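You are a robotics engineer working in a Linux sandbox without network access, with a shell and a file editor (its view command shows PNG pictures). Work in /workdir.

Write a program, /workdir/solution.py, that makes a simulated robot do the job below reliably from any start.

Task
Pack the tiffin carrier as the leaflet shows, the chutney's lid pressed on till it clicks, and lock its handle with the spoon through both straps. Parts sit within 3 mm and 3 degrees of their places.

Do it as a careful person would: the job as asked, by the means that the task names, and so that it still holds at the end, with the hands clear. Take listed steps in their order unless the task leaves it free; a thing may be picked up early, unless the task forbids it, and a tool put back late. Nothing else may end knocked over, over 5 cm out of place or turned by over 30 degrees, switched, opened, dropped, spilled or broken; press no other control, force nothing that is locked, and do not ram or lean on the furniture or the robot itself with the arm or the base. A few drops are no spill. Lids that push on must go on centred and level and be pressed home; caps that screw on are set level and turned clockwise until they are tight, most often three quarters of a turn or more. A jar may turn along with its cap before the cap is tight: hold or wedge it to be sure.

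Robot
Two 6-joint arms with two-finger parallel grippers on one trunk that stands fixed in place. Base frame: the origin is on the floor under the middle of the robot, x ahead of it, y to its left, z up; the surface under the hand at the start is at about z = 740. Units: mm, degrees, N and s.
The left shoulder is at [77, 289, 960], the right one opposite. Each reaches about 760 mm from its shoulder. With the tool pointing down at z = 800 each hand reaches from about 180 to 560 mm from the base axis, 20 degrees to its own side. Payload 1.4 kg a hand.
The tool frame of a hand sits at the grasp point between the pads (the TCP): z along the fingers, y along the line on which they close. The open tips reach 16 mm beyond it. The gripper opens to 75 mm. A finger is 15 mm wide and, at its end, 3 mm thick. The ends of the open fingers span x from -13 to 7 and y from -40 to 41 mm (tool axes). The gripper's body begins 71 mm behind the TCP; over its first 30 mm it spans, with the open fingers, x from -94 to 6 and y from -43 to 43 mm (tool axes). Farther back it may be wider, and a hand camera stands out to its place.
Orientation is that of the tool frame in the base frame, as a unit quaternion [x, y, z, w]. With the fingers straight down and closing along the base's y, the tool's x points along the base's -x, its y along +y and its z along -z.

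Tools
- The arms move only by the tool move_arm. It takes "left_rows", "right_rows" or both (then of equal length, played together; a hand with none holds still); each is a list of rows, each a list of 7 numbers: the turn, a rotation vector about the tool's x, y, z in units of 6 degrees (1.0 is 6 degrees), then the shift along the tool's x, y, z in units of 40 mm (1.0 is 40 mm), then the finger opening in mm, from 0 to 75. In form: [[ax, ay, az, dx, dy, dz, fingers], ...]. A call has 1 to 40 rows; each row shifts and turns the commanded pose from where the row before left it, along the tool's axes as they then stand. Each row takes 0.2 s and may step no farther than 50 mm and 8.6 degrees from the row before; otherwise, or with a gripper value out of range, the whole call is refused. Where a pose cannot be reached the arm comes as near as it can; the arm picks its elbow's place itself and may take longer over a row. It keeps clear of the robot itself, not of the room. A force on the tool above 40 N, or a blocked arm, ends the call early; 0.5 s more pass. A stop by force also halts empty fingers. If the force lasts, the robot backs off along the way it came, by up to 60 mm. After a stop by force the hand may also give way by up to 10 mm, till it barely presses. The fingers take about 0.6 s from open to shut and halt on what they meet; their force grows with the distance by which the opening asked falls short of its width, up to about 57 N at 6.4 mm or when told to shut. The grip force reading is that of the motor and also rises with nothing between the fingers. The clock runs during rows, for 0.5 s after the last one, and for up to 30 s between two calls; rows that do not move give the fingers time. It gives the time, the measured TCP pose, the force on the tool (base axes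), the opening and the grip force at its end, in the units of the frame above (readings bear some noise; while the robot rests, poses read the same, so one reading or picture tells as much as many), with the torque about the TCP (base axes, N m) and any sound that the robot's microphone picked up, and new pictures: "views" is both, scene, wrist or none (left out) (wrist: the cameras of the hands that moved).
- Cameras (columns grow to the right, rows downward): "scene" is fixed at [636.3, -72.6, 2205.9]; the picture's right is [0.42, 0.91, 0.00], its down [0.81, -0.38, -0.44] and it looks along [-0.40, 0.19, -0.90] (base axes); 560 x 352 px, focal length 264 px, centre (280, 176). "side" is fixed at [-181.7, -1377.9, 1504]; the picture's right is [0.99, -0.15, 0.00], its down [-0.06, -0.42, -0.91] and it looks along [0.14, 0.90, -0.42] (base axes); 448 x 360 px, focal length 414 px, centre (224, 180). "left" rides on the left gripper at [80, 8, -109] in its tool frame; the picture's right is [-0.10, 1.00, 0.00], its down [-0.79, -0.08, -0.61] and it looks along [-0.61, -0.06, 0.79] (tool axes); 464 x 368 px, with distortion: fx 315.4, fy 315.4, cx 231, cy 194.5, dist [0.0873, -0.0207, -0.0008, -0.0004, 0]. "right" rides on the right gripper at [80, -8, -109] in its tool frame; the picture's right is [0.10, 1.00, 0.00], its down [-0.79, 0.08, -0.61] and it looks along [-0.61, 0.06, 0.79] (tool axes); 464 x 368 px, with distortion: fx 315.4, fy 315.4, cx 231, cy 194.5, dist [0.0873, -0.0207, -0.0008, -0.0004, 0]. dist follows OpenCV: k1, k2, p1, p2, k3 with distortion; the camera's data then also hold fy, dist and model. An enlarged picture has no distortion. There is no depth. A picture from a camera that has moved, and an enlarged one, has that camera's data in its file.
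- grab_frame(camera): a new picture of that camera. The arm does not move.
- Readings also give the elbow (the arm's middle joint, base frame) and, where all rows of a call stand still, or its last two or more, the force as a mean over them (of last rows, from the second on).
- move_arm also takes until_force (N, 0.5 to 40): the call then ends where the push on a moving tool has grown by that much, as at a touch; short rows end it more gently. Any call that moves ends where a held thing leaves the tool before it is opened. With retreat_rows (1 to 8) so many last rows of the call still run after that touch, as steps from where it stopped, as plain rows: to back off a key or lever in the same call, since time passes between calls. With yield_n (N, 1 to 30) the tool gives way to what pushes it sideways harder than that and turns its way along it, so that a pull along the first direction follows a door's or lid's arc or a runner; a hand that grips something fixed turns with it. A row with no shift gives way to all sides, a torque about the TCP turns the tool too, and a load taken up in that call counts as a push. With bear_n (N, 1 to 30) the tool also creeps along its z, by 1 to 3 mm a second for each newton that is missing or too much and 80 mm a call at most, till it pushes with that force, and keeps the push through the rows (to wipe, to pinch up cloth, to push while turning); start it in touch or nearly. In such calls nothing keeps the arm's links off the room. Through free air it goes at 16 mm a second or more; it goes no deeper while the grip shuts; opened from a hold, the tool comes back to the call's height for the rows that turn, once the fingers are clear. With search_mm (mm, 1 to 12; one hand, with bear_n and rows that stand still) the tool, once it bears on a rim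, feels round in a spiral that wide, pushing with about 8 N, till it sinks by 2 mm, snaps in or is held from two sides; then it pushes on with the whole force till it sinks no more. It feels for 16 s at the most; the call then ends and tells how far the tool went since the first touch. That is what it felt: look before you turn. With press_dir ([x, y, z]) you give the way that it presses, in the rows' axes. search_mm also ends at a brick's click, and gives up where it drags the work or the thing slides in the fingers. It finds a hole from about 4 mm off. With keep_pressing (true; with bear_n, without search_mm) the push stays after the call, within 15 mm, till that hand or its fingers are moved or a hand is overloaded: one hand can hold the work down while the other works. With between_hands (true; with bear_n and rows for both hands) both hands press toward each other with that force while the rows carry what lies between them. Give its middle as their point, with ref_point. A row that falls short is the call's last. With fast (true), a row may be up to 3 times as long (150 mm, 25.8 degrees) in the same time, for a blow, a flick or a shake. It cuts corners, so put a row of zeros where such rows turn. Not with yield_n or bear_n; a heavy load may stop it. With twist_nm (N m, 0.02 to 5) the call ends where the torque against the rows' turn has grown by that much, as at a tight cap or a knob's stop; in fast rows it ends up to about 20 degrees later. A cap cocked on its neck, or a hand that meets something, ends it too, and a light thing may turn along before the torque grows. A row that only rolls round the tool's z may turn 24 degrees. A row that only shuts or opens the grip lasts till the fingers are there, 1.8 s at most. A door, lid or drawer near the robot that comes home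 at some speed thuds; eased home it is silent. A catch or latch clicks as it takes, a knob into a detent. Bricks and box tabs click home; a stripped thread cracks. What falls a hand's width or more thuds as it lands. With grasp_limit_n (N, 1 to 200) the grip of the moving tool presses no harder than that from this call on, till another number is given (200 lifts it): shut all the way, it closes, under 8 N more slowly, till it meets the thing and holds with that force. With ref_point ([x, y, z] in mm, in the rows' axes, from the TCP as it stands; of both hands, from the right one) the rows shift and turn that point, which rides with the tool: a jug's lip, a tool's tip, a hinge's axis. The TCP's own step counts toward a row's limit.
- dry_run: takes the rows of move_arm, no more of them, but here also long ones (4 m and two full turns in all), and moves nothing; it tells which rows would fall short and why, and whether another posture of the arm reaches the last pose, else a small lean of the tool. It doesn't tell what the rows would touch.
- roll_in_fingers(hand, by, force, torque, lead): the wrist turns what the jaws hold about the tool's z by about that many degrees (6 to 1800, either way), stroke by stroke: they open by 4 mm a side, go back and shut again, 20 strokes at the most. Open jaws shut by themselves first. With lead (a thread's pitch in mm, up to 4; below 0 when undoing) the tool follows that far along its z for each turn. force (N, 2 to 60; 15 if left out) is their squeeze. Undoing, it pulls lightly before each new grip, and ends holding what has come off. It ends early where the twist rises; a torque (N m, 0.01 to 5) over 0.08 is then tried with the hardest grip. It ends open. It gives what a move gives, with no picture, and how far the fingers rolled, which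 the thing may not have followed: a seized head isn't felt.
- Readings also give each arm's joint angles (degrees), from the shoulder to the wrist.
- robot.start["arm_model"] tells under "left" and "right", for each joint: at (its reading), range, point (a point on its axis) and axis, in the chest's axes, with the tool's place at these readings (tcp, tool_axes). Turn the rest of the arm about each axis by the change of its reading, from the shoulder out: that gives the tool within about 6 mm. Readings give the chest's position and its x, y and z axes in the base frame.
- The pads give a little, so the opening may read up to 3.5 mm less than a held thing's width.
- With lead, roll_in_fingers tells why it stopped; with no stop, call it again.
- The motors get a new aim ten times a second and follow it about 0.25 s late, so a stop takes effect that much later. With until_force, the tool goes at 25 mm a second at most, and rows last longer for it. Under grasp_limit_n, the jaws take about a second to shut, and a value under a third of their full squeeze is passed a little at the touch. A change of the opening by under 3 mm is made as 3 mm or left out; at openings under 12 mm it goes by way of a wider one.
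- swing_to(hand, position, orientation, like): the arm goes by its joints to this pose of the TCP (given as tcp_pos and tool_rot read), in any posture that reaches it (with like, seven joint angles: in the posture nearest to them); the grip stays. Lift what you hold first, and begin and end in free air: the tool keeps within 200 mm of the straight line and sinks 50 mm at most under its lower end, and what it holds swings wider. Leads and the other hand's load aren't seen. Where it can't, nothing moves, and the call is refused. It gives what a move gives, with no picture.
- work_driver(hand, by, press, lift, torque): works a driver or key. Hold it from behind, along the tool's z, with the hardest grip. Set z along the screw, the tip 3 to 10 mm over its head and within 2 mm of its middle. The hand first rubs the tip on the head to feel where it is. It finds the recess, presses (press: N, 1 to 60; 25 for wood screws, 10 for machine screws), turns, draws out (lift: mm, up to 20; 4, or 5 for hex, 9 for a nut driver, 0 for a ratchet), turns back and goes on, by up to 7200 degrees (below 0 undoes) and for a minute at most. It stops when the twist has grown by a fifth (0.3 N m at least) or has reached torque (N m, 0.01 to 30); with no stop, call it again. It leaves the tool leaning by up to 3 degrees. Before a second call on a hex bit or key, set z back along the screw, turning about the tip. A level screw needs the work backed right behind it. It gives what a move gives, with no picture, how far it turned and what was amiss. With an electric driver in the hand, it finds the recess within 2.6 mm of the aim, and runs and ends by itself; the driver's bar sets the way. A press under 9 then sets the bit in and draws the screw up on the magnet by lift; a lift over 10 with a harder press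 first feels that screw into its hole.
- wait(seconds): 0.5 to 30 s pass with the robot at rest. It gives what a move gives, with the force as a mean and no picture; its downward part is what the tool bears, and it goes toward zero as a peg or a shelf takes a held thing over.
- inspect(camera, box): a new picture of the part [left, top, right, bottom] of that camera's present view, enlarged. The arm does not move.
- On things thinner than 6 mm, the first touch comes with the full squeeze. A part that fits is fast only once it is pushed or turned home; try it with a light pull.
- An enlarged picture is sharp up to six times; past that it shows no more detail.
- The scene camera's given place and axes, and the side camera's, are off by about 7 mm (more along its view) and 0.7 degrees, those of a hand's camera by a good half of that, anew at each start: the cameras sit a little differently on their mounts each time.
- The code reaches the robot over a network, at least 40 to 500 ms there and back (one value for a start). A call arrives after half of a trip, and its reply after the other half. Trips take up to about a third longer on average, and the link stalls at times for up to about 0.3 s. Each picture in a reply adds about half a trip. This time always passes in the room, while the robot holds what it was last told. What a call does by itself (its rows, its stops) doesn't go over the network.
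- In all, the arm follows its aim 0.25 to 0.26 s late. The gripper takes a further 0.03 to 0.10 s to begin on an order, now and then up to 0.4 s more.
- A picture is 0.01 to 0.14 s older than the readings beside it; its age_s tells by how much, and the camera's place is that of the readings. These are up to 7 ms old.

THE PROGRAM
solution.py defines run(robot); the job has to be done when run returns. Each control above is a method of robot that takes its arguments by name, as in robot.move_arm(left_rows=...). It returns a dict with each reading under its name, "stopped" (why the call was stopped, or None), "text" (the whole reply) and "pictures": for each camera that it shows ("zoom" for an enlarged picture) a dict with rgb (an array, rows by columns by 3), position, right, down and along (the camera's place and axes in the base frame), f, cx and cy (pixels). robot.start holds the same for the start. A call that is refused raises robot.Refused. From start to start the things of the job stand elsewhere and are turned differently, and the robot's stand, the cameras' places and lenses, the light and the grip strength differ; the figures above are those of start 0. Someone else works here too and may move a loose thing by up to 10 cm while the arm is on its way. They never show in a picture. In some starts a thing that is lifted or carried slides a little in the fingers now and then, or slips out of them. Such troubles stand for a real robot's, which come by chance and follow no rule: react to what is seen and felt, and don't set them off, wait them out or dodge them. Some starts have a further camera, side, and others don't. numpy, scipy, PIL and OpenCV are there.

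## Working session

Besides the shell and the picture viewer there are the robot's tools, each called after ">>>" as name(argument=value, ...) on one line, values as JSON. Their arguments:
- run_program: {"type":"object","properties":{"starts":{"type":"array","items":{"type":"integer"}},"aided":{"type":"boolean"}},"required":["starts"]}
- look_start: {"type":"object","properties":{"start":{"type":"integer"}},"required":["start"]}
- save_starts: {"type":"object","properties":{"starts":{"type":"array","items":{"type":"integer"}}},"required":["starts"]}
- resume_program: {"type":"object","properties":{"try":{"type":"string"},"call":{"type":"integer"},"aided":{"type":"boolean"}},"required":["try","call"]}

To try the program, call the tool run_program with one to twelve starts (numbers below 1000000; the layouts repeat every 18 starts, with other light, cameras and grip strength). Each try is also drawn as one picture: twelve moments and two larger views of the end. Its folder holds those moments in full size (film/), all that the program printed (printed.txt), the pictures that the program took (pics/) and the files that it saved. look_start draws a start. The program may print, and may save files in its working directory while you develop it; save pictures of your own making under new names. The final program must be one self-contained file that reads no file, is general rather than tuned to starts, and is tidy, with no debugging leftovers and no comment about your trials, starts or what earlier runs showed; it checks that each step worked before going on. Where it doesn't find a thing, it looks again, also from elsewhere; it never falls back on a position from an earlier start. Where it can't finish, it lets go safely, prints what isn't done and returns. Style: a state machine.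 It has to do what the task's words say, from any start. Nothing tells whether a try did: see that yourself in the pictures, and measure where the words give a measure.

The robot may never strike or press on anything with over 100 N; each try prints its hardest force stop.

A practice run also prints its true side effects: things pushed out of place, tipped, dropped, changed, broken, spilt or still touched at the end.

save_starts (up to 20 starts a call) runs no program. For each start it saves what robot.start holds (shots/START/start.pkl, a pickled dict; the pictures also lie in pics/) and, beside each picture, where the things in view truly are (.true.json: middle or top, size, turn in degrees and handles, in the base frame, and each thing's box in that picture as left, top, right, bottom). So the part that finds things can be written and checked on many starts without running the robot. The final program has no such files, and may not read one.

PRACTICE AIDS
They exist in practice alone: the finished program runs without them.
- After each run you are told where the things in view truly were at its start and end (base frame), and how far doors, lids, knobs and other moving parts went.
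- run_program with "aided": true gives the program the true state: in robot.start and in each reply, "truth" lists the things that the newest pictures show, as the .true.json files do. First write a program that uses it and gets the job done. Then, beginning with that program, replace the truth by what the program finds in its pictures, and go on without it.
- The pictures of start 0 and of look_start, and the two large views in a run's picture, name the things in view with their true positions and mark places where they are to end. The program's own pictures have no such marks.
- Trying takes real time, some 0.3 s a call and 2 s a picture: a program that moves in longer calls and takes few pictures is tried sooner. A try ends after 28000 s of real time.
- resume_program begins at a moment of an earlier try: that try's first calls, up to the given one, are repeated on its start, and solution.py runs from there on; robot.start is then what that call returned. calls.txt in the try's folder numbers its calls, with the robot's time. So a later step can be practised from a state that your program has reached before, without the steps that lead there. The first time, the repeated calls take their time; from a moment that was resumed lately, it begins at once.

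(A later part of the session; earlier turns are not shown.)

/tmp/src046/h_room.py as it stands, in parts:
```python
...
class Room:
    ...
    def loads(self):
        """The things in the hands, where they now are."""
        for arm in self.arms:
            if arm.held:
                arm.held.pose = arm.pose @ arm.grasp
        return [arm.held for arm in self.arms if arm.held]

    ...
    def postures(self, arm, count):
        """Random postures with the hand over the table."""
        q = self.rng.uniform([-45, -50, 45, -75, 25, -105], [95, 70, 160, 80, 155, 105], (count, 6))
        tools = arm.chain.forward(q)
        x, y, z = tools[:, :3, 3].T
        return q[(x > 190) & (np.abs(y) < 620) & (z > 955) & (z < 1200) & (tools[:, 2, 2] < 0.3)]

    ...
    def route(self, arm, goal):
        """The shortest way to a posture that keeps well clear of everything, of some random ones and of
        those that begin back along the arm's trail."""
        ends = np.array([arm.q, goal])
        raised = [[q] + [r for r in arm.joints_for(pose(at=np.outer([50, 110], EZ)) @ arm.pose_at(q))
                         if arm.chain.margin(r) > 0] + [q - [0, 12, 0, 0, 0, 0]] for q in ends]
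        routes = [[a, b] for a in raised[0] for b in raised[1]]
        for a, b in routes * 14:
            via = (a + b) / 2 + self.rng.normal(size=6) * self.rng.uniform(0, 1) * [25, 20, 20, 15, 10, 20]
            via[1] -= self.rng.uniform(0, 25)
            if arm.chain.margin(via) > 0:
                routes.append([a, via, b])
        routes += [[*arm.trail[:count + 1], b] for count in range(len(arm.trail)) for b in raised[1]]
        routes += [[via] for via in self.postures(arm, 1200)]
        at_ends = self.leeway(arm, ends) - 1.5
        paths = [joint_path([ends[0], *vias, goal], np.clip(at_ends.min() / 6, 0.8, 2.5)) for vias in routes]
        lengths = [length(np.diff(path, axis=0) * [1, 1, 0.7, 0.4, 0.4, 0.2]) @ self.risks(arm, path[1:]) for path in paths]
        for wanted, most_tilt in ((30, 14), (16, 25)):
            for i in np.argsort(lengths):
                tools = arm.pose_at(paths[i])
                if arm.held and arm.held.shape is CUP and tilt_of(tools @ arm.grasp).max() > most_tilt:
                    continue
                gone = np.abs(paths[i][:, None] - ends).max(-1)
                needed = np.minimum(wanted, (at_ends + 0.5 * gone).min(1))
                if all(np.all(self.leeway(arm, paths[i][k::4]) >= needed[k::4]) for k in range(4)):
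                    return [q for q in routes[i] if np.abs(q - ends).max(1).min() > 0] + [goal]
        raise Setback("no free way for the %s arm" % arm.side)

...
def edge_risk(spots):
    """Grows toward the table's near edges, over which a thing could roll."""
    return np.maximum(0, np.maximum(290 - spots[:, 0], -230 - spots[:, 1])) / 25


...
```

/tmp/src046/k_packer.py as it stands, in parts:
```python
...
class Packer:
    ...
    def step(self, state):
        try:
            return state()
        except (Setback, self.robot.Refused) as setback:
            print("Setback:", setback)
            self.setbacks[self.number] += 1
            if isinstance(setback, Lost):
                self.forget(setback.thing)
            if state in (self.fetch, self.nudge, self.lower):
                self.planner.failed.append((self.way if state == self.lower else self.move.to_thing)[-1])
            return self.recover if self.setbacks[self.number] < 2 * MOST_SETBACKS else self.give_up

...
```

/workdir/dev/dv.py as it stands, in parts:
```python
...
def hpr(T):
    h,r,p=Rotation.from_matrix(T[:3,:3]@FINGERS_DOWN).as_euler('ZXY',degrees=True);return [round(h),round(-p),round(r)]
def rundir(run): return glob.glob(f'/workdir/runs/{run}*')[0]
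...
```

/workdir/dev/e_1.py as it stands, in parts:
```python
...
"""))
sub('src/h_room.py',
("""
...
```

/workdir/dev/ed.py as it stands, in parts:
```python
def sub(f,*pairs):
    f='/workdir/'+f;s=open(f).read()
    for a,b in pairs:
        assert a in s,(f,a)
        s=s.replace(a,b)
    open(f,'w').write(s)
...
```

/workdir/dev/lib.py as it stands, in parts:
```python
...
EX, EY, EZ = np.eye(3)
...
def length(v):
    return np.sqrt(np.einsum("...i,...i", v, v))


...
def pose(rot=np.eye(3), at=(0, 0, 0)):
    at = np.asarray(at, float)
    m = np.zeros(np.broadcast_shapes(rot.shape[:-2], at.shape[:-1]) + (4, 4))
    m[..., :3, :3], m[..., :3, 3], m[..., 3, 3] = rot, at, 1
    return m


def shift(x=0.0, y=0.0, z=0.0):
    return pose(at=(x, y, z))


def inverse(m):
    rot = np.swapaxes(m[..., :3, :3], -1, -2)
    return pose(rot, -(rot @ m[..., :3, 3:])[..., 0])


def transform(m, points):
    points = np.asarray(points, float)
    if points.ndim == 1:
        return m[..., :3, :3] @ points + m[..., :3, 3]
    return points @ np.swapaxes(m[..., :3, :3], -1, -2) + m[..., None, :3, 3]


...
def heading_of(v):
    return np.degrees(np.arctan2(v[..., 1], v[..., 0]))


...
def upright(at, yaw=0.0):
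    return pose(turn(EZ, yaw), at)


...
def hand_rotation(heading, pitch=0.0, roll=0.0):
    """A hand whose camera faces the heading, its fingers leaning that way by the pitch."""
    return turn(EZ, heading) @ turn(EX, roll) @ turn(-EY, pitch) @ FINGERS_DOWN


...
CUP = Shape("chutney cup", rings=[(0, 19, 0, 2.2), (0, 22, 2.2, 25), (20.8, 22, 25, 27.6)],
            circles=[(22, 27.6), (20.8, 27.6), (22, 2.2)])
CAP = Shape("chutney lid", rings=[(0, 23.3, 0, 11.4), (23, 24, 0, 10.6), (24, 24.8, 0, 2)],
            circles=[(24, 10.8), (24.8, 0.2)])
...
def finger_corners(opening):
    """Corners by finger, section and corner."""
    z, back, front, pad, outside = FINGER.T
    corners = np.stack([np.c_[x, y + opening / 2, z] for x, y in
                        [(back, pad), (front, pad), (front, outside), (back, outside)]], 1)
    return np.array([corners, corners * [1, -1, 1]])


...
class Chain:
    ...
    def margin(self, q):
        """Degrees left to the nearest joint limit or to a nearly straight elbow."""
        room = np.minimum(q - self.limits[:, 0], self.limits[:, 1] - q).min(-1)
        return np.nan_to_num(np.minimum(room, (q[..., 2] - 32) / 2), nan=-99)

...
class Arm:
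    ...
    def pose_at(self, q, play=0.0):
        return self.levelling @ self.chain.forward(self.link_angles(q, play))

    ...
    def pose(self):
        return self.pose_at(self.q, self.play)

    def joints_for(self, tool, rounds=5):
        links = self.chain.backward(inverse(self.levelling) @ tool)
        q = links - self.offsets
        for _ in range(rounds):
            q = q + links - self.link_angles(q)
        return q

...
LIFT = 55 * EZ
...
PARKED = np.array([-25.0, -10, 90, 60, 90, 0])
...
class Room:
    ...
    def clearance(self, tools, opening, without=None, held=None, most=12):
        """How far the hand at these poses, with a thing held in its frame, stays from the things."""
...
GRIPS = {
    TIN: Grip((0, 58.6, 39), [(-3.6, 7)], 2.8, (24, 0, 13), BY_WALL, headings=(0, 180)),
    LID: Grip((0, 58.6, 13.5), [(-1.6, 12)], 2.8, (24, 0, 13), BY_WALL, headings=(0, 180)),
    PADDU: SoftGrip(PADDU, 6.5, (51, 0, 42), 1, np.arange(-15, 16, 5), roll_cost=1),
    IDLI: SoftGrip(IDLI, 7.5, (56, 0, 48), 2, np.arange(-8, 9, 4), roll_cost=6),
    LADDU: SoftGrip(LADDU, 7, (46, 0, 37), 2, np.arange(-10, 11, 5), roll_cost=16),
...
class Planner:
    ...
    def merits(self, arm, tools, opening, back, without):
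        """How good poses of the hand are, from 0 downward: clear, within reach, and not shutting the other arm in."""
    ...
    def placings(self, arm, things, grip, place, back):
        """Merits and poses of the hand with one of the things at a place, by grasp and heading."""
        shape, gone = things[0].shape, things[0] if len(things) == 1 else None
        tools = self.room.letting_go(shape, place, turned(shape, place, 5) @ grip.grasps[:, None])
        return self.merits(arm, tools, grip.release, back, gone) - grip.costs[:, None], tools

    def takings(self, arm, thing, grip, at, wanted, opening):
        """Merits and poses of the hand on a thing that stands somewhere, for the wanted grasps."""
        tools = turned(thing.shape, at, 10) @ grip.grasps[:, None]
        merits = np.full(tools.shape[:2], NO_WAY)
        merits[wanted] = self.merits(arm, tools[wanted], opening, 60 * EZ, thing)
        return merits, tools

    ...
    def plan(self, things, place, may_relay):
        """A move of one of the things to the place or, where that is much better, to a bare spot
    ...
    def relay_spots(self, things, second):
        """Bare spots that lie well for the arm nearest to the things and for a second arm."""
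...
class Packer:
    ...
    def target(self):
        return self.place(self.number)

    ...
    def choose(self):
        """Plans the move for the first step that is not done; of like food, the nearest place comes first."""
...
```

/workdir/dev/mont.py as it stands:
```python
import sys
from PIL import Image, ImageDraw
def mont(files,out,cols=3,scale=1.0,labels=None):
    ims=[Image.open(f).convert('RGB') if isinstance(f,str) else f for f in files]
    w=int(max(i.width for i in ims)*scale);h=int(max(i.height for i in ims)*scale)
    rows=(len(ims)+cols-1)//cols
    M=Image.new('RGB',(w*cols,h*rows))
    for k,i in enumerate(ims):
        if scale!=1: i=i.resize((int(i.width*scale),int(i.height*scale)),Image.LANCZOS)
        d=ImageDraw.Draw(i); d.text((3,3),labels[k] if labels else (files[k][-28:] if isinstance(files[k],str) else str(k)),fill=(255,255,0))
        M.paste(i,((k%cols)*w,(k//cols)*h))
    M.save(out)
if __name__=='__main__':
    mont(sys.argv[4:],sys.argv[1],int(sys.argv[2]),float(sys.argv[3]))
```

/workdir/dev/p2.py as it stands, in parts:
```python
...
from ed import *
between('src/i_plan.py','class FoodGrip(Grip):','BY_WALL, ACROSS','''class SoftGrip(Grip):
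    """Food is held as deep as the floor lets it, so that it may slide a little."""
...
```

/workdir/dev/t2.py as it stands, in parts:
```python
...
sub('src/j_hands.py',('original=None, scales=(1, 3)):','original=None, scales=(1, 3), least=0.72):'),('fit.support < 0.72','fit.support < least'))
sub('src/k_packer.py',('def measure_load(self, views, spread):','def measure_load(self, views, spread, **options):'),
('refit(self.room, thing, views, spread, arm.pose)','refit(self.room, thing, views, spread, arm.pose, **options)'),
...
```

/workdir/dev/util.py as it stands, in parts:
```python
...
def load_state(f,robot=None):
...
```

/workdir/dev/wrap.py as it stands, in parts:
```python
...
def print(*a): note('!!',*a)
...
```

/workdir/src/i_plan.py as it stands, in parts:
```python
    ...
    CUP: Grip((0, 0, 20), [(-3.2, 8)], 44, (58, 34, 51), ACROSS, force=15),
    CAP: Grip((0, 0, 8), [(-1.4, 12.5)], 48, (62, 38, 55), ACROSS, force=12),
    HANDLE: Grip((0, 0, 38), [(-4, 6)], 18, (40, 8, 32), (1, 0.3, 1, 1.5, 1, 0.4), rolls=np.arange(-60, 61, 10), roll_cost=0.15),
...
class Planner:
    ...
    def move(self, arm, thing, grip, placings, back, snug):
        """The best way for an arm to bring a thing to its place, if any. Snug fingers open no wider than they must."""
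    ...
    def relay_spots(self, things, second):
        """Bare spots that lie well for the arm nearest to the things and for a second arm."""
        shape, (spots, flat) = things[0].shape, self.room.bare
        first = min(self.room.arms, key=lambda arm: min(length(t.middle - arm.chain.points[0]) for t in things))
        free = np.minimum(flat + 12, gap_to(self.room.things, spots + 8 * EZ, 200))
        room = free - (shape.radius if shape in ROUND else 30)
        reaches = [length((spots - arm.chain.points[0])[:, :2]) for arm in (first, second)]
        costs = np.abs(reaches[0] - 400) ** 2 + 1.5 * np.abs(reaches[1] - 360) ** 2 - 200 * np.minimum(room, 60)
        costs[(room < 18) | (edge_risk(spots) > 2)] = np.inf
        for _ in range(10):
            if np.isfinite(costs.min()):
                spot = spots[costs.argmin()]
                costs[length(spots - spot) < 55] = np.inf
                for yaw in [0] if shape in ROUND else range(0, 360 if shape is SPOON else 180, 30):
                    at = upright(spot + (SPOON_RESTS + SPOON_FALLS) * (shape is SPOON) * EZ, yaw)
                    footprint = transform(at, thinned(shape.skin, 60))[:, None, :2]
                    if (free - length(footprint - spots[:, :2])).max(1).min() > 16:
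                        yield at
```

```bash
cd /workdir && cat src/g_find.py; grep -h RELAY runs/04[5-7]*/trace.txt | cut -c1-100
```

```text
# ----------------------------------------------------------------------------------------------
# Finding things: patches of the right colour and size seen from above, then their outlines
# ----------------------------------------------------------------------------------------------

TABLE_TINT = (0, 0, -0.1), (0.09, 0.09, 0.35)
STEEL = (0.16, 0.05, 0.7), (0.09, 0.09, 0.45)
# For each shape: its tint with that tint's spread, and the height on it at which it shows.
COLOURS = {
    FRAME: (*STEEL, 3), TIN: (*STEEL, 47), LID: (*STEEL, 17), SPOON: (*STEEL, 2),
    HANDLE: ((0.12, 0.07, -0.55), (0.1, 0.1, 0.25), 38), REST: ((0.5, -0.3, -0.3), (0.15, 0.25, 0.45), 3),
    PADDU: ((0.64, -0.52, -0.4), (0.15, 0.22, 0.4), 13), IDLI: ((0.18, 0.04, 0.73), (0.08, 0.08, 0.28), 10),
    LADDU: ((0.41, -1.25, 0.33), (0.15, 0.55, 0.35), 15), CUP: ((-0.12, -0.88, 0.29), (0.08, 0.25, 0.3), 25),
    CAP: ((-0.65, -0.43, 0.46), (0.24, 0.14, 0.3), 11)}
CONTENTS = (CUP, CAP, PADDU, IDLI, LADDU)
ROUND = (TIN, LID, *CONTENTS)
WHOLE_TABLE = np.array([[150, -580], [880, 720]])
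CELL = 3.0


def table_colour(views):
    spots = grid(np.arange(250, 650, 10), np.arange(-300, 500, 10), [TABLE_Z])
    pixels = [view.project(spots) for view in views]
    return np.median(np.vstack([sample(view.smooth, p[view.shows(p)]) for view, p in zip(views, pixels)]), axis=0)


def likeness(colour, views, spots):
    """How well what is seen at some spots agrees with a colour, from 0 to 1."""
    tint, spread = colour[:2]
    total, count = np.zeros(len(spots)), np.full(len(spots), 1e-3)
    for view in views:
        forward, _, steepness = unit(view.pose[:3, 3] - spots).T
        past_stand = (spots[:, 0] - STAND_X) * steepness + (STAND_Z - spots[:, 2]) * forward > 0
        index = np.flatnonzero((steepness > 0.5) & past_stand)
        pixels = view.project(spots[index])
        seen = view.shows(pixels)
        index, weight = index[seen], steepness[index[seen]] ** 4
        total[index] += weight * np.exp(-0.5 * np.sum(((view.tints(pixels[seen]) - tint) / spread) ** 2, 1))
        count[index] += weight
    return total / count


def patches(shape, views, area, z):
    """Poses at which a shape would cover a patch of its colour, with their scores."""
    xs, ys = (np.arange(low, high, CELL) for low, high in np.clip(area, *WHOLE_TABLE).T)
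    height = COLOURS[shape][2]
    field = likeness(COLOURS[shape], views, grid(xs, ys, [z + height])).reshape(len(xs), -1).astype(np.float32)
    steps = CELL * np.arange(-int(shape.radius / CELL) - 4, int(shape.radius / CELL) + 5)
    cells, disc = grid(steps, steps, [height]), shape in ROUND or shape is FRAME
    yaws, scores = [0] if disc else np.arange(0, 360 if shape is SPOON else 180, 3), []
    for yaw in yaws:
        gaps = length(cells[:, :2]) - shape.radius if disc else shape.distance(cells @ turn(EZ, yaw))
        inside, beside = gaps < 0.5, (gaps > 2) & (gaps < 10)
        kernel = (inside / inside.sum() - beside / beside.sum()).reshape(len(steps), -1)
        scores.append(cv2.filter2D(field, -1, kernel, borderType=cv2.BORDER_CONSTANT))
    best, turns = np.max(scores, 0), np.argmax(scores, 0)
    peaks = 10 + np.argwhere(((best == ndimage.maximum_filter(best, 13)) & (best > 0.12))[10:-10, 10:-10])
    return [(best[i, j], upright([xs[i], ys[j], z], yaws[turns[i, j]])) for i, j in peaks]


def best_views(views, thing, count):
    points = transform(thing.pose, thing.shape.skin[::5])
    worth = [view.shows(view.project(points)).mean() ** 2 * unit(view.pose[:3, 3] - thing.middle)[2]
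             / length(view.pose[:3, 3] - thing.middle) for view in views]
    return [views[i] for i in np.argsort(worth)[::-1][:count]]


def likely_poses(shape, views, others, area, levels=()):
    """The patches that none of the other things accounts for, the best first."""
    levels = [TABLE_Z + 2, *levels] + [TABLE_Z + 15] * (shape is SPOON)
    free = [(score, guess) for z in levels for score, guess in patches(shape, views, area, z)
            if not any(overlap(Thing(shape, guess), thing) for thing in others)]
    return sorted(free, key=lambda patch: -patch[0])


def find(shape, views, others, count=1, area=WHOLE_TABLE, near=None, levels=(), least=1.17):
    """Up to so many things of a shape that are none of the others, and not far from a place."""
    rated = []
    for score, guess in likely_poses(shape, views, others, area, levels)[:count + 5]:
        chosen = best_views(views, Thing(shape, guess), 6)
        tilt = 0.8 * (shape is SPOON)
        spread = [3, 3, 2.5, tilt, tilt, 0 if shape in ROUND else 2]
        if shape is FRAME:
            guess = with_straps(Fit(FRAME_FOOT, guess, chosen, spread).pose, chosen)
        fit = Fit(shape, guess, chosen, spread, others)
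        far = 0 if near is None else np.clip((length(fit.pose[:3, 3] - near) - 480) / 150, 0, 0.4)
        merit = fit.support + score - far
        if fit.support > 0.75 and fit.seen > 0.4 and merit > least:
            rated.append((merit + fit.support, Thing(shape, fit.pose)))
    things = []
    for _, thing in sorted(rated, key=lambda item: -item[0]):
        if not any(overlap(thing, other) for other in things):
            things.append(thing)
    return things[:count]


def overlap(thing, other):
    fits_in = other.shape in (TIN, LID, FRAME) and thing.shape in CONTENTS
    if fits_in or {thing.shape, other.shape} == {SPOON, REST}:
        return False
    return min(other.distance(thing.pose[:3, 3]), thing.distance(other.pose[:3, 3])) < 8


def with_straps(foot, views):
    """The pose of the frame, given that of its round foot: turned so that its straps lie on edges."""
    def on_edges(at):
        return EdgeProfiles(STRAP_EDGES, at, views, np.zeros(6), at, (), 0).nearest(np.zeros(7), 2.5)[1].sum()

    return max((foot @ upright([0, 0, 0], yaw) for yaw in range(0, 180, 2)), key=on_edges)


def find_carrier(rim_height, views, others, area):
    """The pose of the frame, from the ring of edges that the uppermost rim on it makes."""
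    xs, ys = (np.arange(low, high, 1.5) for low, high in np.transpose(area))
    spots, field = grid(xs, ys, [TABLE_Z + rim_height]), 0
    for view in views:
        slope = np.sqrt(sum(np.sum(d**2, -1) for d in np.gradient(view.smooth, axis=(0, 1)))) / view.grain
        field += sample(np.float32(slope**2 / (slope**2 + 9)), view.project(spots)) * view.shows(view.project(spots))
    ring = np.float32(np.abs(1.5 * np.hypot(*np.ogrid[-45:46, -45:46]) - 59) < 2)
    scores = cv2.filter2D(np.float32(field).reshape(len(xs), -1), -1, ring - ring.mean(), borderType=cv2.BORDER_CONSTANT)
    peaks = np.flatnonzero(scores == ndimage.maximum_filter(scores, 13))
    for x, y, _ in spots[peaks[np.argsort(-scores.flat[peaks])[:8]]]:
        stack = Thing(Shape("stack", rings=[(0, 58, 0, rim_height)]), shift(x, y, TABLE_Z))
        if not any(overlap(stack, other) for other in others):
            fit = Fit(FRAME, with_straps(stack.pose, views), views, [2, 2, 1, 0, 0, 2], [stack, *others])
            if fit.support > 0.75 and fit.seen > 0.3:
                return fit.pose
    return None


def levelling(things):
    """The small correction of the calibrated frame that puts the things' feet on the table."""
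    feet = np.array([thing.pose[:3, 3] for thing in things if not thing.shape.soft and thing.shape is not SPOON])
    middle = feet.mean(0)
    spots = feet[:, :2] - middle[:2]
    slope = np.linalg.solve(spots.T @ spots + 60**2 * np.eye(2), spots.T @ feet[:, 2])
    return pose(from_rotvec(np.degrees([-slope[1], slope[0], 0])), [*middle[:2], TABLE_Z]) @ shift(*-middle)


def find_leaflet(points, rng):
    """The leaflet's stand, from the features that lie in a plane leaning away from the robot."""
    points = points[np.all((points > [500, -600, TABLE_Z + 5]) & (points < [1200, 600, 1100]), axis=1)]
    a, b, c = points[rng.integers(0, len(points), (3, 300))]
    normals = unit(np.cross(b - a, c - a))
    inside = np.abs(np.einsum("nij,nj->ni", points - a[:, None], normals)) < 3
    sheet = points[inside[np.argmax(inside.sum(1) * (np.abs(normals[:, 0]) > 0.3))]]
    normal = np.linalg.svd(sheet - sheet.mean(0), full_matrices=False)[2][2]
    normal = normal * np.sign(normal[2])
    across = unit(np.cross(EZ, normal))
    at = pose(np.c_[across, np.cross(normal, across), normal], sheet.mean(0))
    low, high = np.percentile(transform(inverse(at), sheet), [0.5, 99.5], axis=0)
    return Thing(Shape("leaflet", boxes=[[low - [35, 80, 60], high + [35, 35, 0]]]), at)


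def bare_spots(views, things):
    """Spots where nothing but known things stands, with the radius that is flat there."""
    xs, ys = (np.arange(low, high, 5) for low, high in WHOLE_TABLE.T)
    spots = grid(xs, ys, [TABLE_Z])
    steel = [thing for thing in things if thing.shape in (TIN, LID, HANDLE, CUP, CAP)]
    bare = (likeness(TABLE_TINT, views, spots) > 0.4) | (gap_to(steel, spots, 20) < 15)
    bare = ndimage.median_filter(bare.reshape(len(xs), -1), 3)
    radii = 5 * ndimage.distance_transform_edt(np.pad(bare, 1))[1:-1, 1:-1]
    table = np.c_[spots, radii.ravel()].reshape(len(xs), -1, 4)[::4, ::4].reshape(-1, 4)
    spots = np.vstack([table] + [[*thing.pose[:3, 3], 32] for thing in things if thing.shape.soft])
    return spots[:, :3], spots[:, 3]


322 == MOVE 4 paddu l -30,35,0 -115,35,0 m-0.5 RELAY
788 == MOVE 12 laddu r 20,40,0 90,40,0 m-0.7 RELAY
545 == MOVE 8 idli r 0,-20,0 -55,-20,0 m-0.8 RELAY
165 == MOVE 2 paddu r 50,10,0 50,10,0 m-0.2 RELAY
1018 == MOVE 16 spoon r 91,0,-24 90,0,-24 m-6.7 RELAY
470 == MOVE 6 idli r 10,10,0 70,10,0 m-0.2 RELAY
311 == MOVE 4 paddu l -40,40,0 -40,40,0 m-1.7 RELAY
706 == MOVE 12 laddu r 40,45,0 80,45,0 m-1.4 RELAY
383 == MOVE 4 paddu r 95,10,0 55,10,0 m-0.2 RELAY
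406 == MOVE 4 paddu r -10,10,0 55,10,0 m-0.2 RELAY
629 == MOVE 6 idli r -80,10,0 55,10,0 m-0.2 RELAY
1201 == MOVE 15 handle l 5,45,0 0,45,0 m-1.5 RELAY
1278 == MOVE 16 spoon r 89,0,-24 90,0,-24 m-5.3 RELAY
313 == MOVE 4 paddu r 20,10,0 55,10,0 m-0.2 RELAY
498 == MOVE 6 idli r 0,10,0 55,10,0 m-0.2 RELAY
578 == MOVE 7 idli r 10,10,0 55,10,0 m-0.2 RELAY
785 == MOVE 12 laddu r 40,45,0 90,45,0 m-4.4 RELAY
311 == MOVE 3 paddu r 90,10,0 55,10,0 m-0.2 RELAY
656 == MOVE 6 idli r 10,10,0 55,10,0 m-0.2 RELAY
861 == MOVE 11 laddu r 10,20,0 55,20,0 m-0.3 RELAY
944 == MOVE 11 laddu r 70,30,0 55,30,0 m-0.5 RELAY
306 == MOVE 4 paddu r 70,10,0 50,10,0 m-0.2 RELAY
628 == MOVE 8 idli l 90,-10,0 150,-10,0 m-0.4 RELAY
183 == MOVE 2 paddu r -80,10,0 60,10,0 m-0.2 RELAY
1052 == MOVE 11 laddu r 100,5,0 -35,5,0 m-1.2 RELAY
1117 == MOVE 11 laddu r -90,-25,0 115,-25,0 m-1.7 RELAY
1140 == MOVE 11 laddu r 90,-25,0 -95,-25,0 m-2.7 RELAY
1219 == MOVE 11 laddu l -100,40,0 -45,40,0 m-2.4 RELAY
460 == MOVE 6 idli r 90,5,0 145,5,0 m-0.2 RELAY
538 == MOVE 7 idli r 100,5,0 145,5,0 m-0.2 RELAY
1060 == MOVE 11 laddu r 10,35,0 55,35,0 m-0.5 RELAY
1142 == MOVE 12 laddu r 0,45,0 75,45,0 m-3.1 RELAY
1222 == MOVE 12 laddu r -10,45,0 75,45,0 m-7.1 RELAY
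1300 == MOVE 12 laddu r 10,45,0 75,45,0 m-10.2 RELAY
342 == MOVE 3 paddu r 60,0,0 -55,0,0 m-0.2 RELAY
585 == MOVE 6 idli r 90,0,0 155,0,0 m-0.3 RELAY
667 == MOVE 6 idli r -80,0,0 155,0,0 m-0.3 RELAY
1308 == MOVE 8 idli r -110,-5,0 125,-5,0 m-0.6 RELAY
310 == MOVE 4 paddu r -10,10,0 60,10,0 m-0.2 RELAY
628 == MOVE 7 idli r 70,5,0 125,5,0 m-0.2 RELAY
708 == MOVE 7 idli r -100,5,0 125,5,0 m-0.2 RELAY
804 == MOVE 7 idli r -10,5,0 125,5,0 m-0.2 RELAY
163 == MOVE 2 paddu r -90,10,0 55,10,0 m-0.2 RELAY
179 == MOVE 2 paddu r 30,10,0 55,10,0 m-0.2 RELAY
381 == MOVE 4 paddu r 70,10,0 55,10,0 m-0.2 RELAY
324 == MOVE 4 paddu r 80,10,0 55,10,0 m-0.2 RELAY
532 == MOVE 7 idli r 80,5,0 130,5,0 m-0.2 RELAY
607 == MOVE 6 idli r 90,5,0 85,5,0 m-0.2 RELAY
447 == MOVE 6 idli r 20,5,0 105,5,0 m-0.2 RELAY
511 == MOVE 7 idli r 0,5,0 105,5,0 m-0.2 RELAY
671 == MOVE 10 chutney cup l -30,-20,0 115,-20,0 m-0.6 RELAY
483 == MOVE 6 idli r 10,10,0 55,10,0 m-0.2 RELAY
718 == MOVE 11 laddu r 10,20,0 55,20,0 m-0.3 RELAY
271 == MOVE 4 paddu r 70,10,0 50,10,0 m-0.2 RELAY
718 == MOVE 11 laddu r 20,10,0 90,10,0 m-0.2 RELAY
810 == MOVE 12 laddu r 40,45,0 85,45,0 m-3.2 RELAY
309 == MOVE 4 paddu r -80,10,0 60,10,0 m-0.2 RELAY
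1371 == MOVE 15 handle l 5,45,-20 0,45,-20 m-1.0 RELAY
1453 == MOVE 16 spoon r -91,0,20 -60,0,20 m-5.3 RELAY
445 == MOVE 6 idli r 90,5,0 140,5,0 m-0.2 RELAY
533 == MOVE 7 idli r 100,5,0 140,5,0 m-0.2 RELAY
1005 == MOVE 11 laddu r 10,35,0 55,35,0 m-0.5 RELAY
1076 == MOVE 12 laddu r 0,45,0 80,45,0 m-2.7 RELAY
1387 == MOVE 16 spoon r -89,0,12 120,0,12 m-2.3 RELAY
627 == MOVE 6 idli r 110,5,0 175,5,0 m-0.2 RELAY
1084 == MOVE 16 spoon r -96,0,4 60,0,4 m-1.1 RELAY
1126 == MOVE 16 spoon l -120,-11,0 -90,-10,0 m-0.4 RELAY
396 == MOVE 4 paddu r 60,10,0 60,10,0 m-0.2 RELAY
809 == MOVE 11 laddu r 80,10,0 55,10,0 m-0.2 RELAY
916 == MOVE 12 laddu r 10,40,0 55,40,0 m-0.7 RELAY
1166 == MOVE 16 spoon r 86,0,-12 90,0,-12 m-2.0 RELAY
```

```bash
cd /workdir/dev && export OMP_NUM_THREADS=1 OPENBLAS_NUM_THREADS=1 && awk '$1>=925 && $1<=975' ../runs/047_start57/trace.txt | cut -c1-200 | head -50; cat > t43.py <<'E'
from dv import *
d=rundir('047_start57')
fs=sorted(glob.glob(d+'/state*choose.pkl'))
for f in (fs[0],fs[-1]):
    p,_=load_state(f);print(f,[(t.shape.name,t.pose[:2,3].round()) for t in p.room.things if not t.shape.soft],heading_of(p.room.frame.pose[:3,0]),p.room.left_edge)
E
python3 t43.py; ls -d ../runs/*start{3,21,39,57}
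```

```text
926 settle r [586.2 -411.7 758.1] [0.3 0 0.3 0.2 -0.1 0.1] F [-4.5 0.6 0.5]
926 settle r [586.2 -411.7 758.1] [0.3 0 0.3 0.2 -0.1 0.1] F [-4.5 0.6 0.5]
927 fingers r (24, 2) 31.3 2.8
929 settle r [571.4 -409 793.9] [0.6 -0.4 -0.1 0 0.1 -0.1] F [6.6 -0.1 -2.8]
930 settle r [557.2 -406.6 816.] [0.3 0.7 0.2 0 -0.1 -0.] F [0.9 -0.3 -1.]
931 F180 laddu [184] [564.2 -407.1 797.9] d [0.2 0 -0.1 0 0 -0.] sup 1.00 seen 0.53 [0.3 0 0.4 0 0 0.]
931 -- sight 158 452
934 F181 tin [185] [480.2 -59.3 827.3] d [-0.4 1.5 0.2 0 0 -0.] sup 0.99 seen 0.63 [0.1 0.3 0.2 0 0 0.]
934 -- bring 159 452
937 F182 laddu [186] [460.9 -31.8 904.6] d [0 0.1 -0.2 0 0 0.] sup 1.00 seen 0.55 [0.2 0 0.3 0 0 0.]
937 -- lower 159 452
941 F183 tin [187] [480.4 -60.8 826.9] d [0.2 -0.5 -1 0 0 -0.] sup 0.97 seen 0.68 [0.2 0.3 0.4 0 0 0.]
941 F184 tin [188] [481.1 -59.8 827.3] d [0.9 0.5 -0.6 0 0 0.] sup 0.96 seen 0.63 [0.3 0.1 0.4 0 0 0.]
941 F185 laddu [187, 188] [461 -30.2 904.8] d [0 1.8 0.1 0 0 -0.] sup 1.00 seen 1.47 [0.2 0.1 0.1 0 0 0.]
945 settle r [462.7 -39.6 914.6] [0.1 0.3 1.8 0.1 -0.2 0.4] F [0.4 0.6 -0.5]
947 settle r [462.8 -39.4 897.4] [-0.3 -0.6 -1 -0.5 -0.1 -0.] F [-1.4 -0.9 -0.6]
948 settle r [462.8 -39.5 878.4] [0.1 0.1 0.1 -0.2 0 0.1] F [0.4 1.1 0.9]
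951 settle r [462.7 -39.6 859.4] [-0.3 0 -0.4 0 0.2 0.1] F [0.2 -1.1 -2.5]
951 settle r [462.7 -39.6 859.4] [-0.3 0 -0.4 0 0.2 0.1] F [0.2 -1.1 -2.5]
951 -- release 162 452
952 fingers r (36.7,) 36.4 0.0
953 settle r [462.2 -39.7 879.] [0 -0.5 -1.4 -0.1 0.2 -0.] F [-0.8 -0.3 -1.7]
954 settle r [462.4 -39.6 899.9] [0.5 0.8 1.9 0.2 -0.3 0.1] F [1 0.6 -0.5]
955 settle r [462.5 -39.6 920.8] [0.1 -0.3 -1 0.1 0 -0.] F [-3 -0.3 -2.7]
957 fingers r (75,) 75.1 0.0
957 -- choose 162 452
957 -- check 162 452
961 F186 tin [189] [480.5 -60.6 825.7] d [0.3 -0.3 -2.2 0 0 -0.] sup 0.97 seen 0.69 [0.1 0.2 0.3 0 0 0.]
961 F187 tin [190] [481.3 -61.3 825.3] d [0.8 -0.7 -0.5 0 0 -0.] sup 0.97 seen 0.74 [0.2 0.1 0.2 0 0 0.]
961 F188 laddu [189, 190] [459.5 -31.4 831.4] d [-1.2 0.5 0.6 0 0 0.] sup 1.00 seen 1.56 [0.1 0.1 0.2 0 0 0.]
961 F189 laddu [189, 190] [452.8 -78.4 831.3] d [0.3 -0.1 0.9 0 0 0.] sup 1.00 seen 1.50 [0.1 0.1 0.1 0 0 0.]
961 F190 chutney cup [189, 190] [498.3 -63.7 830.6] d [0 -0.5 0.9 0 0.2 0.] sup 0.91 seen 1.58 [0.1 0.1 0.1 0.4 0.4 0.]
961 == PLACED [-0.2 -1.6 0.6] t0.0 
961 -- choose 165 452
962 !! Setback: the chutney lid is not where it was
962 -- recover 172 452
962 -- choose 172 452
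962 -- search 172 452
968 F191 chutney lid [191, 192, 193] [640 -74.3 738.4] d [1 2.3 -3.6 0 0 -0.] sup 0.95 seen 2.27 [0.2 0.2 0.2 0 0 0.]
968 F192 chutney lid [193, 191, 192] [562.4 -127.7 853.4] d [7.3 -3 3.3 0 0 -0.] sup 0.36 seen 1.29 [0.4 0.5 0.5 0 0 0.]
968 F193 chutney lid [192, 193, 191] [605.7 13.5 856.7] d [5.7 -5.9 6.6 0 0 -0.] sup 0.31 seen 0.88 [0.3 0.4 0.5 0 0 0.]
968 -- review 176 452
/workdir/runs/047_start57/state0104_choose.pkl [('frame', array([479., -60.])), ('tin', array([326., 258.])), ('tin', array([346., 101.])), ('tin', array([494., 309.])), ('lid', array([500., 132.])), ('handle', array([661., 200.])), ('spoon rest', array([ 655., -242.])), ('spoon', array([ 659., -232.])), ('chutney cup', array([321., -34.])), ('chutney lid', array([640., -76.]))] -101.47031429035547 369.40290905497227
/workdir/runs/047_start57/state1499_choose.pkl [('frame', array([479., -60.])), ('lid', array([501., 132.])), ('handle', array([661., 200.])), ('spoon rest', array([ 659., -242.])), ('spoon', array([ 659., -232.])), ('tin', array([480., -59.])), ('tin', array([480., -61.])), ('tin', array([481., -61.])), ('chutney cup', array([498., -64.])), ('chutney lid', array([641., -76.]))] -101.06173571693638 369.40290905497227
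../runs/012_start3
../runs/041_start21
../runs/042_start21
../runs/043_start21
../runs/045_start39
../runs/047_start57
```

```bash
cd /workdir/dev && export OMP_NUM_THREADS=1 OPENBLAS_NUM_THREADS=1 && grep -h "MOVE 13" ../runs/04[3-7]*/trace.txt | cut -c1-100; cat > t43.py <<'E'
from dv import *
d=rundir('047_start57')
p,_=load_state(d+'/state0961_choose.pkl');room=p.room;pl=p.planner
for a in p.arms: a.q=PARKED.copy()
cap=[t for t in room.things if t.shape is CAP][0]
for a in p.arms:
  print(a.side)
  for pitch in (30,35,40,45,50,55,60,65):
    for roll in (-10,-5,0,5,10):
        H=np.arange(-180,180,5);R=hand_rotation(H,pitch+0*H,roll+0*H)
        T=pose(R,cap.pose[:3,3]+8*EZ)@shift(1.4,0,-12.5)
        mg=a.chain.margin(a.joints_for(np.array([T,shift(z=60)@T]))).min(0);gap=room.clearance(T,66,cap,most=40)
        m=pl.merits(a,T,66,60*EZ,cap)
        ok=mg>0.5
        if ok.any(): print(pitch,roll,H[ok].min(),H[ok].max(),'gap',gap[ok].max().round(),'at',H[ok][gap[ok].argmax()],'m',m.max().round(1),H[m.argmax()])
E
python3 t43.py
```

```text
823 == MOVE 13 chutney lid l -120,-5,0 96,-5,0 m-1.5 
975 == MOVE 13 chutney lid r 90,25,0 8,25,0 m-1.6 
894 == MOVE 13 chutney lid l -60,15,0 -47,15,0 m-1.5 
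1031 == MOVE 13 chutney lid r 80,10,0 62,10,0 m-1.4 
1073 == MOVE 13 chutney lid r 61,9,2 62,10,0 m-5.7 
1188 == MOVE 13 chutney lid l -50,25,0 4,25,0 m-1.6 
863 == MOVE 13 chutney lid r 100,15,0 39,15,0 m-1.4 
722 == MOVE 13 chutney lid l 60,10,0 -12,10,0 m-1.4 
755 == MOVE 13 chutney lid l -100,10,0 -4,10,0 m-1.4 
772 == MOVE 13 chutney lid l -70,10,0 23,10,0 m-1.4 
846 == MOVE 13 chutney lid r 30,35,0 -11,35,0 m-7.4 
816 == MOVE 13 chutney lid l -70,15,0 -3,15,0 m-1.4 
790 == MOVE 13 chutney lid l -90,15,0 29,15,0 m-1.4 
1055 == MOVE 13 chutney lid l -60,25,0 -18,25,0 m-1.6 
913 == MOVE 13 chutney lid l -100,5,0 -4,5,0 m-1.4 
833 == MOVE 13 chutney lid l -30,30,0 9,30,0 m-1.6 
962 == MOVE 13 chutney lid r 90,15,0 13,15,0 m-1.4 
1037 == MOVE 13 chutney lid l -120,-5,0 96,-5,0 m-1.5 
732 == MOVE 13 chutney lid l -80,15,0 12,15,0 m-1.5 
1260 == MOVE 13 chutney lid l -110,15,0 2,15,0 m-1.4 
820 == MOVE 13 chutney lid l -120,-5,0 96,-5,0 m-1.6 
885 == MOVE 13 chutney lid l -90,10,0 5,10,0 m-1.4 
1194 == MOVE 13 chutney lid l -60,25,0 -18,25,0 m-1.6 
1153 == MOVE 13 chutney lid l 0,25,0 -2,25,0 m-1.6 
882 == MOVE 13 chutney lid r 80,10,0 27,10,0 m-1.4 
746 == MOVE 13 chutney lid l 60,5,0 -13,5,0 m-1.6 
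993 == MOVE 13 chutney lid l -50,25,0 0,25,0 m-1.5 
left
50 -10 -20 -20 gap -19.0 at -20 m -99.0 -180
50 10 -45 -45 gap -9.0 at -45 m -99.0 -180
55 -10 -45 0 gap 8.0 at -45 m -99.0 -180
55 -5 -45 -5 gap 8.0 at -45 m -99.0 -180
55 0 -50 -10 gap 8.0 at -50 m -99.0 -180
55 5 -60 -15 gap 9.0 at -55 m -99.0 -180
55 10 -65 -20 gap 9.0 at -60 m -99.0 -180
60 -10 -55 5 gap 11.0 at -55 m -99.0 -180
60 -5 -55 0 gap 11.0 at -55 m -99.0 -180
60 0 -60 -5 gap 11.0 at -55 m -99.0 -180
60 5 -65 -10 gap 11.0 at -60 m -99.0 -180
60 10 -70 -10 gap 13.0 at -70 m -99.0 -180
65 -10 -60 10 gap 16.0 at -60 m -99.0 -180
65 -5 -65 5 gap 17.0 at -60 m -99.0 -180
65 0 -65 0 gap 16.0 at -65 m -99.0 -180
65 5 -70 0 gap 20.0 at -70 m -99.0 -180
65 10 -75 -5 gap 14.0 at -75 m -99.0 -180
right
35 -10 20 65 gap 21.0 at 65 m -99.0 -180
35 -5 15 45 gap 17.0 at 45 m -99.0 -180
35 0 10 35 gap 16.0 at 35 m -2.3 35
35 5 -5 25 gap -3.0 at 25 m -99.0 -180
35 10 -20 25 gap 0.0 at 25 m -99.0 -180
40 -10 0 75 gap 23.0 at 70 m -99.0 -180
40 -5 -5 65 gap 26.0 at 65 m -99.0 -180
40 0 -10 55 gap 19.0 at 55 m -0.5 35
40 5 -20 45 gap 19.0 at 35 m -99.0 -180
40 10 -30 40 gap 16.0 at 35 m -99.0 -180
45 -10 -10 80 gap 21.0 at 70 m -99.0 -180
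45 -5 -15 70 gap 26.0 at 70 m -99.0 -180
45 0 -20 65 gap 20.0 at 65 m -3.4 30
45 5 -30 55 gap 17.0 at 35 m -99.0 -180
45 10 -35 50 gap 16.0 at 35 m -99.0 -180
50 -10 -15 80 gap 20.0 at 70 m -99.0 -180
50 -5 -20 75 gap 20.0 at 70 m -99.0 -180
50 0 -25 70 gap 19.0 at 70 m -99.0 -180
50 5 -30 65 gap 15.0 at 40 m -99.0 -180
50 10 -40 60 gap 16.0 at 35 m -99.0 -180
55 -10 -20 85 gap 18.0 at 65 m -99.0 -180
55 -5 -25 80 gap 17.0 at 70 m -99.0 -180
55 0 -30 75 gap 14.0 at 70 m -99.0 -180
55 5 -35 70 gap 11.0 at 70 m -99.0 -180
55 10 -40 65 gap 13.0 at 35 m -99.0 -180
60 -10 -25 85 gap 16.0 at 70 m -99.0 -180
60 -5 -30 80 gap 13.0 at 70 m -99.0 -180
60 0 -35 75 gap 11.0 at 45 m -99.0 -180
60 5 -35 70 gap 10.0 at 45 m -99.0 -180
60 10 -40 70 gap 11.0 at 40 m -99.0 -180
65 -10 -30 85 gap 11.0 at 70 m -99.0 -180
65 -5 -30 80 gap 9.0 at 50 m -99.0 -180
65 0 -35 80 gap 10.0 at 45 m -99.0 -180
65 5 -40 75 gap 10.0 at 45 m -99.0 -180
65 10 -40 70 gap 11.0 at 40 m -99.0 -180
```

```bash
cd /workdir/dev && export OMP_NUM_THREADS=1 OPENBLAS_NUM_THREADS=1 && cat > t43.py <<'E'
from dv import *
d=rundir('047_start57')
p,_=load_state(d+'/state0961_choose.pkl');room=p.room;pl=p.planner
for a in p.arms: a.q=PARKED.copy()
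cap=[t for t in room.things if t.shape is CAP][0];p.number=13;print(cap.pose[:3,3],p.relays)
g=GRIPS[CAP];print([hpr(x)[1] for x in g.grasps])
print(transform(g.grasps, finger_corners(62).reshape(-1, 3))[..., 2].min(1))
for a in p.arms:
    print(a.side,pl.placings(a,[cap],g,p.target(),35*EZ)[0].max(1).round(1))
    print(a.side,pl.takings(a,cap,g,cap.pose,np.ones(len(g.grasps),bool),66)[0].max(1).round(1))
for s in pl.relay_spots([cap],p.arms[1]):
    print(s[:3,3],pl.placings(a,[cap],g,s,LIFT)[0].max(1)[-2:].round(1),pl.takings(a,cap,g,s,np.ones(len(g.grasps),bool),66)[0].max(1)[6:9].round(1))
print(pl.plan([cap],p.target(),True))
E
python3 t43.py | cut -c1-200 | head -40
```

```text
[639.81 -75.83 739.2 ] Counter({2: 1, 4: 1, 0: 0, 1: 0, 3: 0, 5: 0, 7: 0, 6: 0, 8: 0, 9: 0, 10: 0, 12: 0, 11: 0})
[-25, -20, -15, -10, -5, 0, 5, 10, 15, 20, 25, 30, 35]
[2.88 3.14 3.43 3.75 4.11 4.5  3.84 3.22 2.63 2.08 1.57 1.12 0.72]
left [-99.6 -99.4 -99.3 -99.2 -99.1 -99.  -99.  -99.  -99.  -99.  -99.1  -1.7  -1.6]
left [-99. -99. -99. -99. -99. -99. -99. -99. -99. -99. -99. -99. -99.]
right [ -8.1  -5.6 -12.   -7.6  -4.7 -99.  -99.  -99.   -1.7  -1.4  -1.4  -1.5  -1.6]
right [-99.  -99.  -99.  -99.  -99.  -99.  -99.  -99.  -99.  -99.  -99.  -99.   -3.2]
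[310. -20. 740.] [-0.3 -0.4] [-0.1 -0.1 -0.1]
[310.  40. 740.] [-0.3 -0.4] [-0.1 -0.1 -0.1]
[ 360.8  -110.92  740.98] [-0.3 -0.4] [-1.8 -1.4 -1. ]
[370. -40. 740.] [-0.3 -0.4] [-99.  -17.1 -99. ]
[310. -80. 740.] [-0.3 -0.4] [-0.1 -0.1 -0.1]
[ 377.51 -215.98  744.6 ] [-0.3 -0.4] [-0.1 -0.1 -0.1]
[370.  20. 740.] [-0.3 -0.4] [-0.1 -0.1 -0.1]
[270.  80. 740.] [-0.3 -0.4] [-0.1 -0.1 -0.1]
[350.  80. 740.] [-0.3 -0.4] [-0.1 -0.1 -0.1]
[ 514.74 -195.23  744.23] [-0.3 -0.4] [-0.4 -0.6 -0.4]
(None, True)
```

```bash
cd /workdir && export OMP_NUM_THREADS=1 OPENBLAS_NUM_THREADS=1 && python3 - <<'E'
import sys;sys.path.insert(0,'dev')
from ed import *
sub('src/i_plan.py',('[(-1.4, 12.5)], 48','[(-0.2, 12.5)], 48'),
('''        costs[(room < 18) | (edge_risk(spots) > 2)] = np.inf
''','''        costs += 0.03 * length(spots - self.room.frame.middle) ** 2
        for failed in self.failed:
            costs += 20000 * (length(spots - failed[:3, 3]) < 70)
        costs[(room < 18) | (edge_risk(spots) > 2) | (spots[:, 1] > self.room.left_edge)] = np.inf
'''))
sub('src/h_room.py',('''        routes += [[via] for via in self.postures(arm, 1200)]
''','''        vias, brimful = self.postures(arm, 1200), arm.held and arm.held.shape is CUP
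        if brimful:
            cups = arm.pose_at(vias) @ arm.grasp
            vias = arm.joints_for(upright(cups[:, :3, 3], heading_of(cups[:, :3, 0])) @ inverse(arm.grasp))
        routes += [[via] for via in vias[arm.chain.margin(vias) > 0]]
'''),('if arm.held and arm.held.shape is CUP and tilt_of','if brimful and tilt_of'))
sub('src/k_packer.py',('''            if state in (self.fetch, self.nudge, self.lower):
                self.planner.failed.append((self.way if state == self.lower else self.move.to_thing)[-1])
''','''            if state in (self.fetch, self.nudge):
                self.planner.failed.append(self.move.to_thing[-1])
            if state == self.lower or state == self.bring and not self.direct:
                self.planner.failed.append(self.way[-1])
'''))
E
python3 dev/build.py -; cd dev; python3 t43.py | cut -c1-200 | head -20; cat > t44.py <<'E'
from dv import *
for s,g in GRIPS.items(): P=[hpr(x)[1] for x in g.grasps];print(s.name,min(P),max(P),len(P))
p,_=load_state(rundir('047_start60')+'/state0688_bring.pkl');room=p.room;a=p.arms[0]
g=a.joints_for(p.way[0])
for i in range(3):
    try: print(np.round(room.route(a,g)))
    except Setback as e: print(e)
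print([s[:2,3] for s in p.planner.relay_spots(room.loads(),a)])
E
python3 t44.py
```

```text
[639.81 -75.83 739.2 ] Counter({2: 1, 4: 1, 0: 0, 1: 0, 3: 0, 5: 0, 7: 0, 6: 0, 8: 0, 9: 0, 10: 0, 12: 0, 11: 0})
[-25, -20, -15, -10, -5, 0, 5, 10, 15, 20, 25, 30, 35, 40, 45]
[2.38 2.73 3.12 3.55 4.01 4.5  3.95 3.42 2.94 2.49 2.08 1.72 1.4  1.14 0.93]
left [-99.6 -99.4 -99.3 -99.2 -99.1 -99.  -99.  -99.  -99.  -99.  -99.1  -1.8  -1.6  -1.8  -1.9]
left [-99. -99. -99. -99. -99. -99. -99. -99. -99. -99. -99. -99. -99. -99. -99.]
right [-10.6  -5.5 -12.   -7.6  -4.7 -99.  -99.  -99.   -1.8  -1.4  -1.4  -1.5  -1.6  -1.8  -1.9]
right [-99.  -99.  -99.  -99.  -99.  -99.  -99.  -99.  -99.  -99.  -99.  -99.   -3.6  -0.2  -2. ]
[310. -20. 740.] [-0.5 -2.1] [-0.1 -0.1 -0.1]
[310.  40. 740.] [-0.5 -2.1] [-0.1 -0.1 -0.1]
[ 360.8  -110.92  740.98] [-0.5 -1.6] [-1.4 -1.3 -1. ]
[370. -40. 740.] [-0.5 -2.1] [-15.4 -16.9 -99. ]
[310. -80. 740.] [-0.5 -2.1] [-0.1 -0.1 -0.1]
[ 377.51 -215.98  744.6 ] [-0.5 -0.8] [-0.1 -0.1 -0.1]
[370.  20. 740.] [-0.5 -2.1] [-0.1 -0.1 -0.1]
[270.  80. 740.] [-0.5 -2.1] [-0.1 -0.1 -0.1]
[350.  80. 740.] [-0.5 -2.1] [-0.1 -0.1 -0.1]
[310. 120. 740.] [-0.5 -2.1] [-0.1 -0.1 -0.1]
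(Move(arm=<lib.Arm object at 0x7f86285c5d10>, thing=<lib.Thing object at 0x7f8628c83bd0>, grip=<lib.Grip object at 0x7f8628c1ba80>, opening=62, grasp=array([[-0.77,  0.  ,  0.64, -8.19],
       [ 0.  ,  1.  ,  0.  ,  0.  ],
       [-0.64,  0.  , -0.77, 17.45],
tin -25 45 30
lid -25 45 30
paddu -25 45 79
idli -25 45 47
laddu -25 45 75
chutney cup -25 45 15
chutney lid -25 45 15
handle -25 45 195
spoon -25 45 180
no free way for the left arm
no free way for the left arm
no free way for the left arm
[array([430., 340.]), array([250., -20.]), array([470., 380.]), array([350., 100.]), array([430., 480.]), array([430., 420.]), array([370., 480.]), array([310., -40.]), array([370., 340.]), array([310., 480.])]
```

```bash
cd /workdir && grep '!!\|==' runs/047_start66/trace.txt | grep -v "the held" | awk '$1>=400 && $1<=1000' | cut -c1-160
```

```text
443 == PLACED [0.8 -0.3 -0.8] t0.2 
445 == MOVE 6 idli r 90,5,0 140,5,0 m-0.2 RELAY
471 == MOVE 6 idli l -60,10,-4 -62,10,-4 m-9.0 
506 !! OFF [-1.5 1.3 -1.1] t0.0 
508 == NUDGE 6 idli l -62,10,-4 -62,10,-4 m0.0 
531 == PLACED [0.7 -1 -0.8] t0.0 
533 == MOVE 7 idli r 100,5,0 140,5,0 m-0.2 RELAY
563 == MOVE 7 idli l -70,40,0 -67,40,0 m-10.9 
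605 !! OFF [-0.2 -1.9 -0.5] t0.0 
606 == MOVE 8 idli r -10,40,0 13,40,0 m-2.2 
609 !! Setback: the idli is not where it was
671 == MOVE 8 idli r -100,40,0 13,40,0 m-2.2 
713 !! OFF [-1.1 -3.9 -0.8] t0.0 [6]
714 == NUDGE 6 idli l -62,10,-4 -62,10,-4 m0.0 
744 !! OFF [-1.5 2.6 -1.1] t0.0 
745 == NUDGE 6 idli l -62,10,-4 -62,10,-4 m0.0 
779 == PLACED [-0.5 0.3 -0.4] t0.0 
781 == MOVE 7 idli r 143,5,-4 93,5,-4 m-43.0 
790 !! Setback: the idli is not where it was
802 == NUDGE 7 idli l 40,-5,-8 40,-5,-8 m0.0 
831 !! OFF [-1.4 -6 0.3] t0.0 
832 == NUDGE 8 idli l 13,25,0 13,25,0 m0.0 
860 !! OFF [1.8 -1.5 -1.2] t0.0 [7]
861 == NUDGE 8 idli r 13,30,0 13,30,0 m0.0 
890 == PLACED [0.2 0.7 -0.5] t0.0 [7]
892 == MOVE 9 tin l -20,20,0 -82,20,0 m-0.3 
957 == PLACED [0.6 0.2 0.8] t0.5 
959 == MOVE 10 chutney cup r 50,30,0 13,30,0 m-0.8 
```

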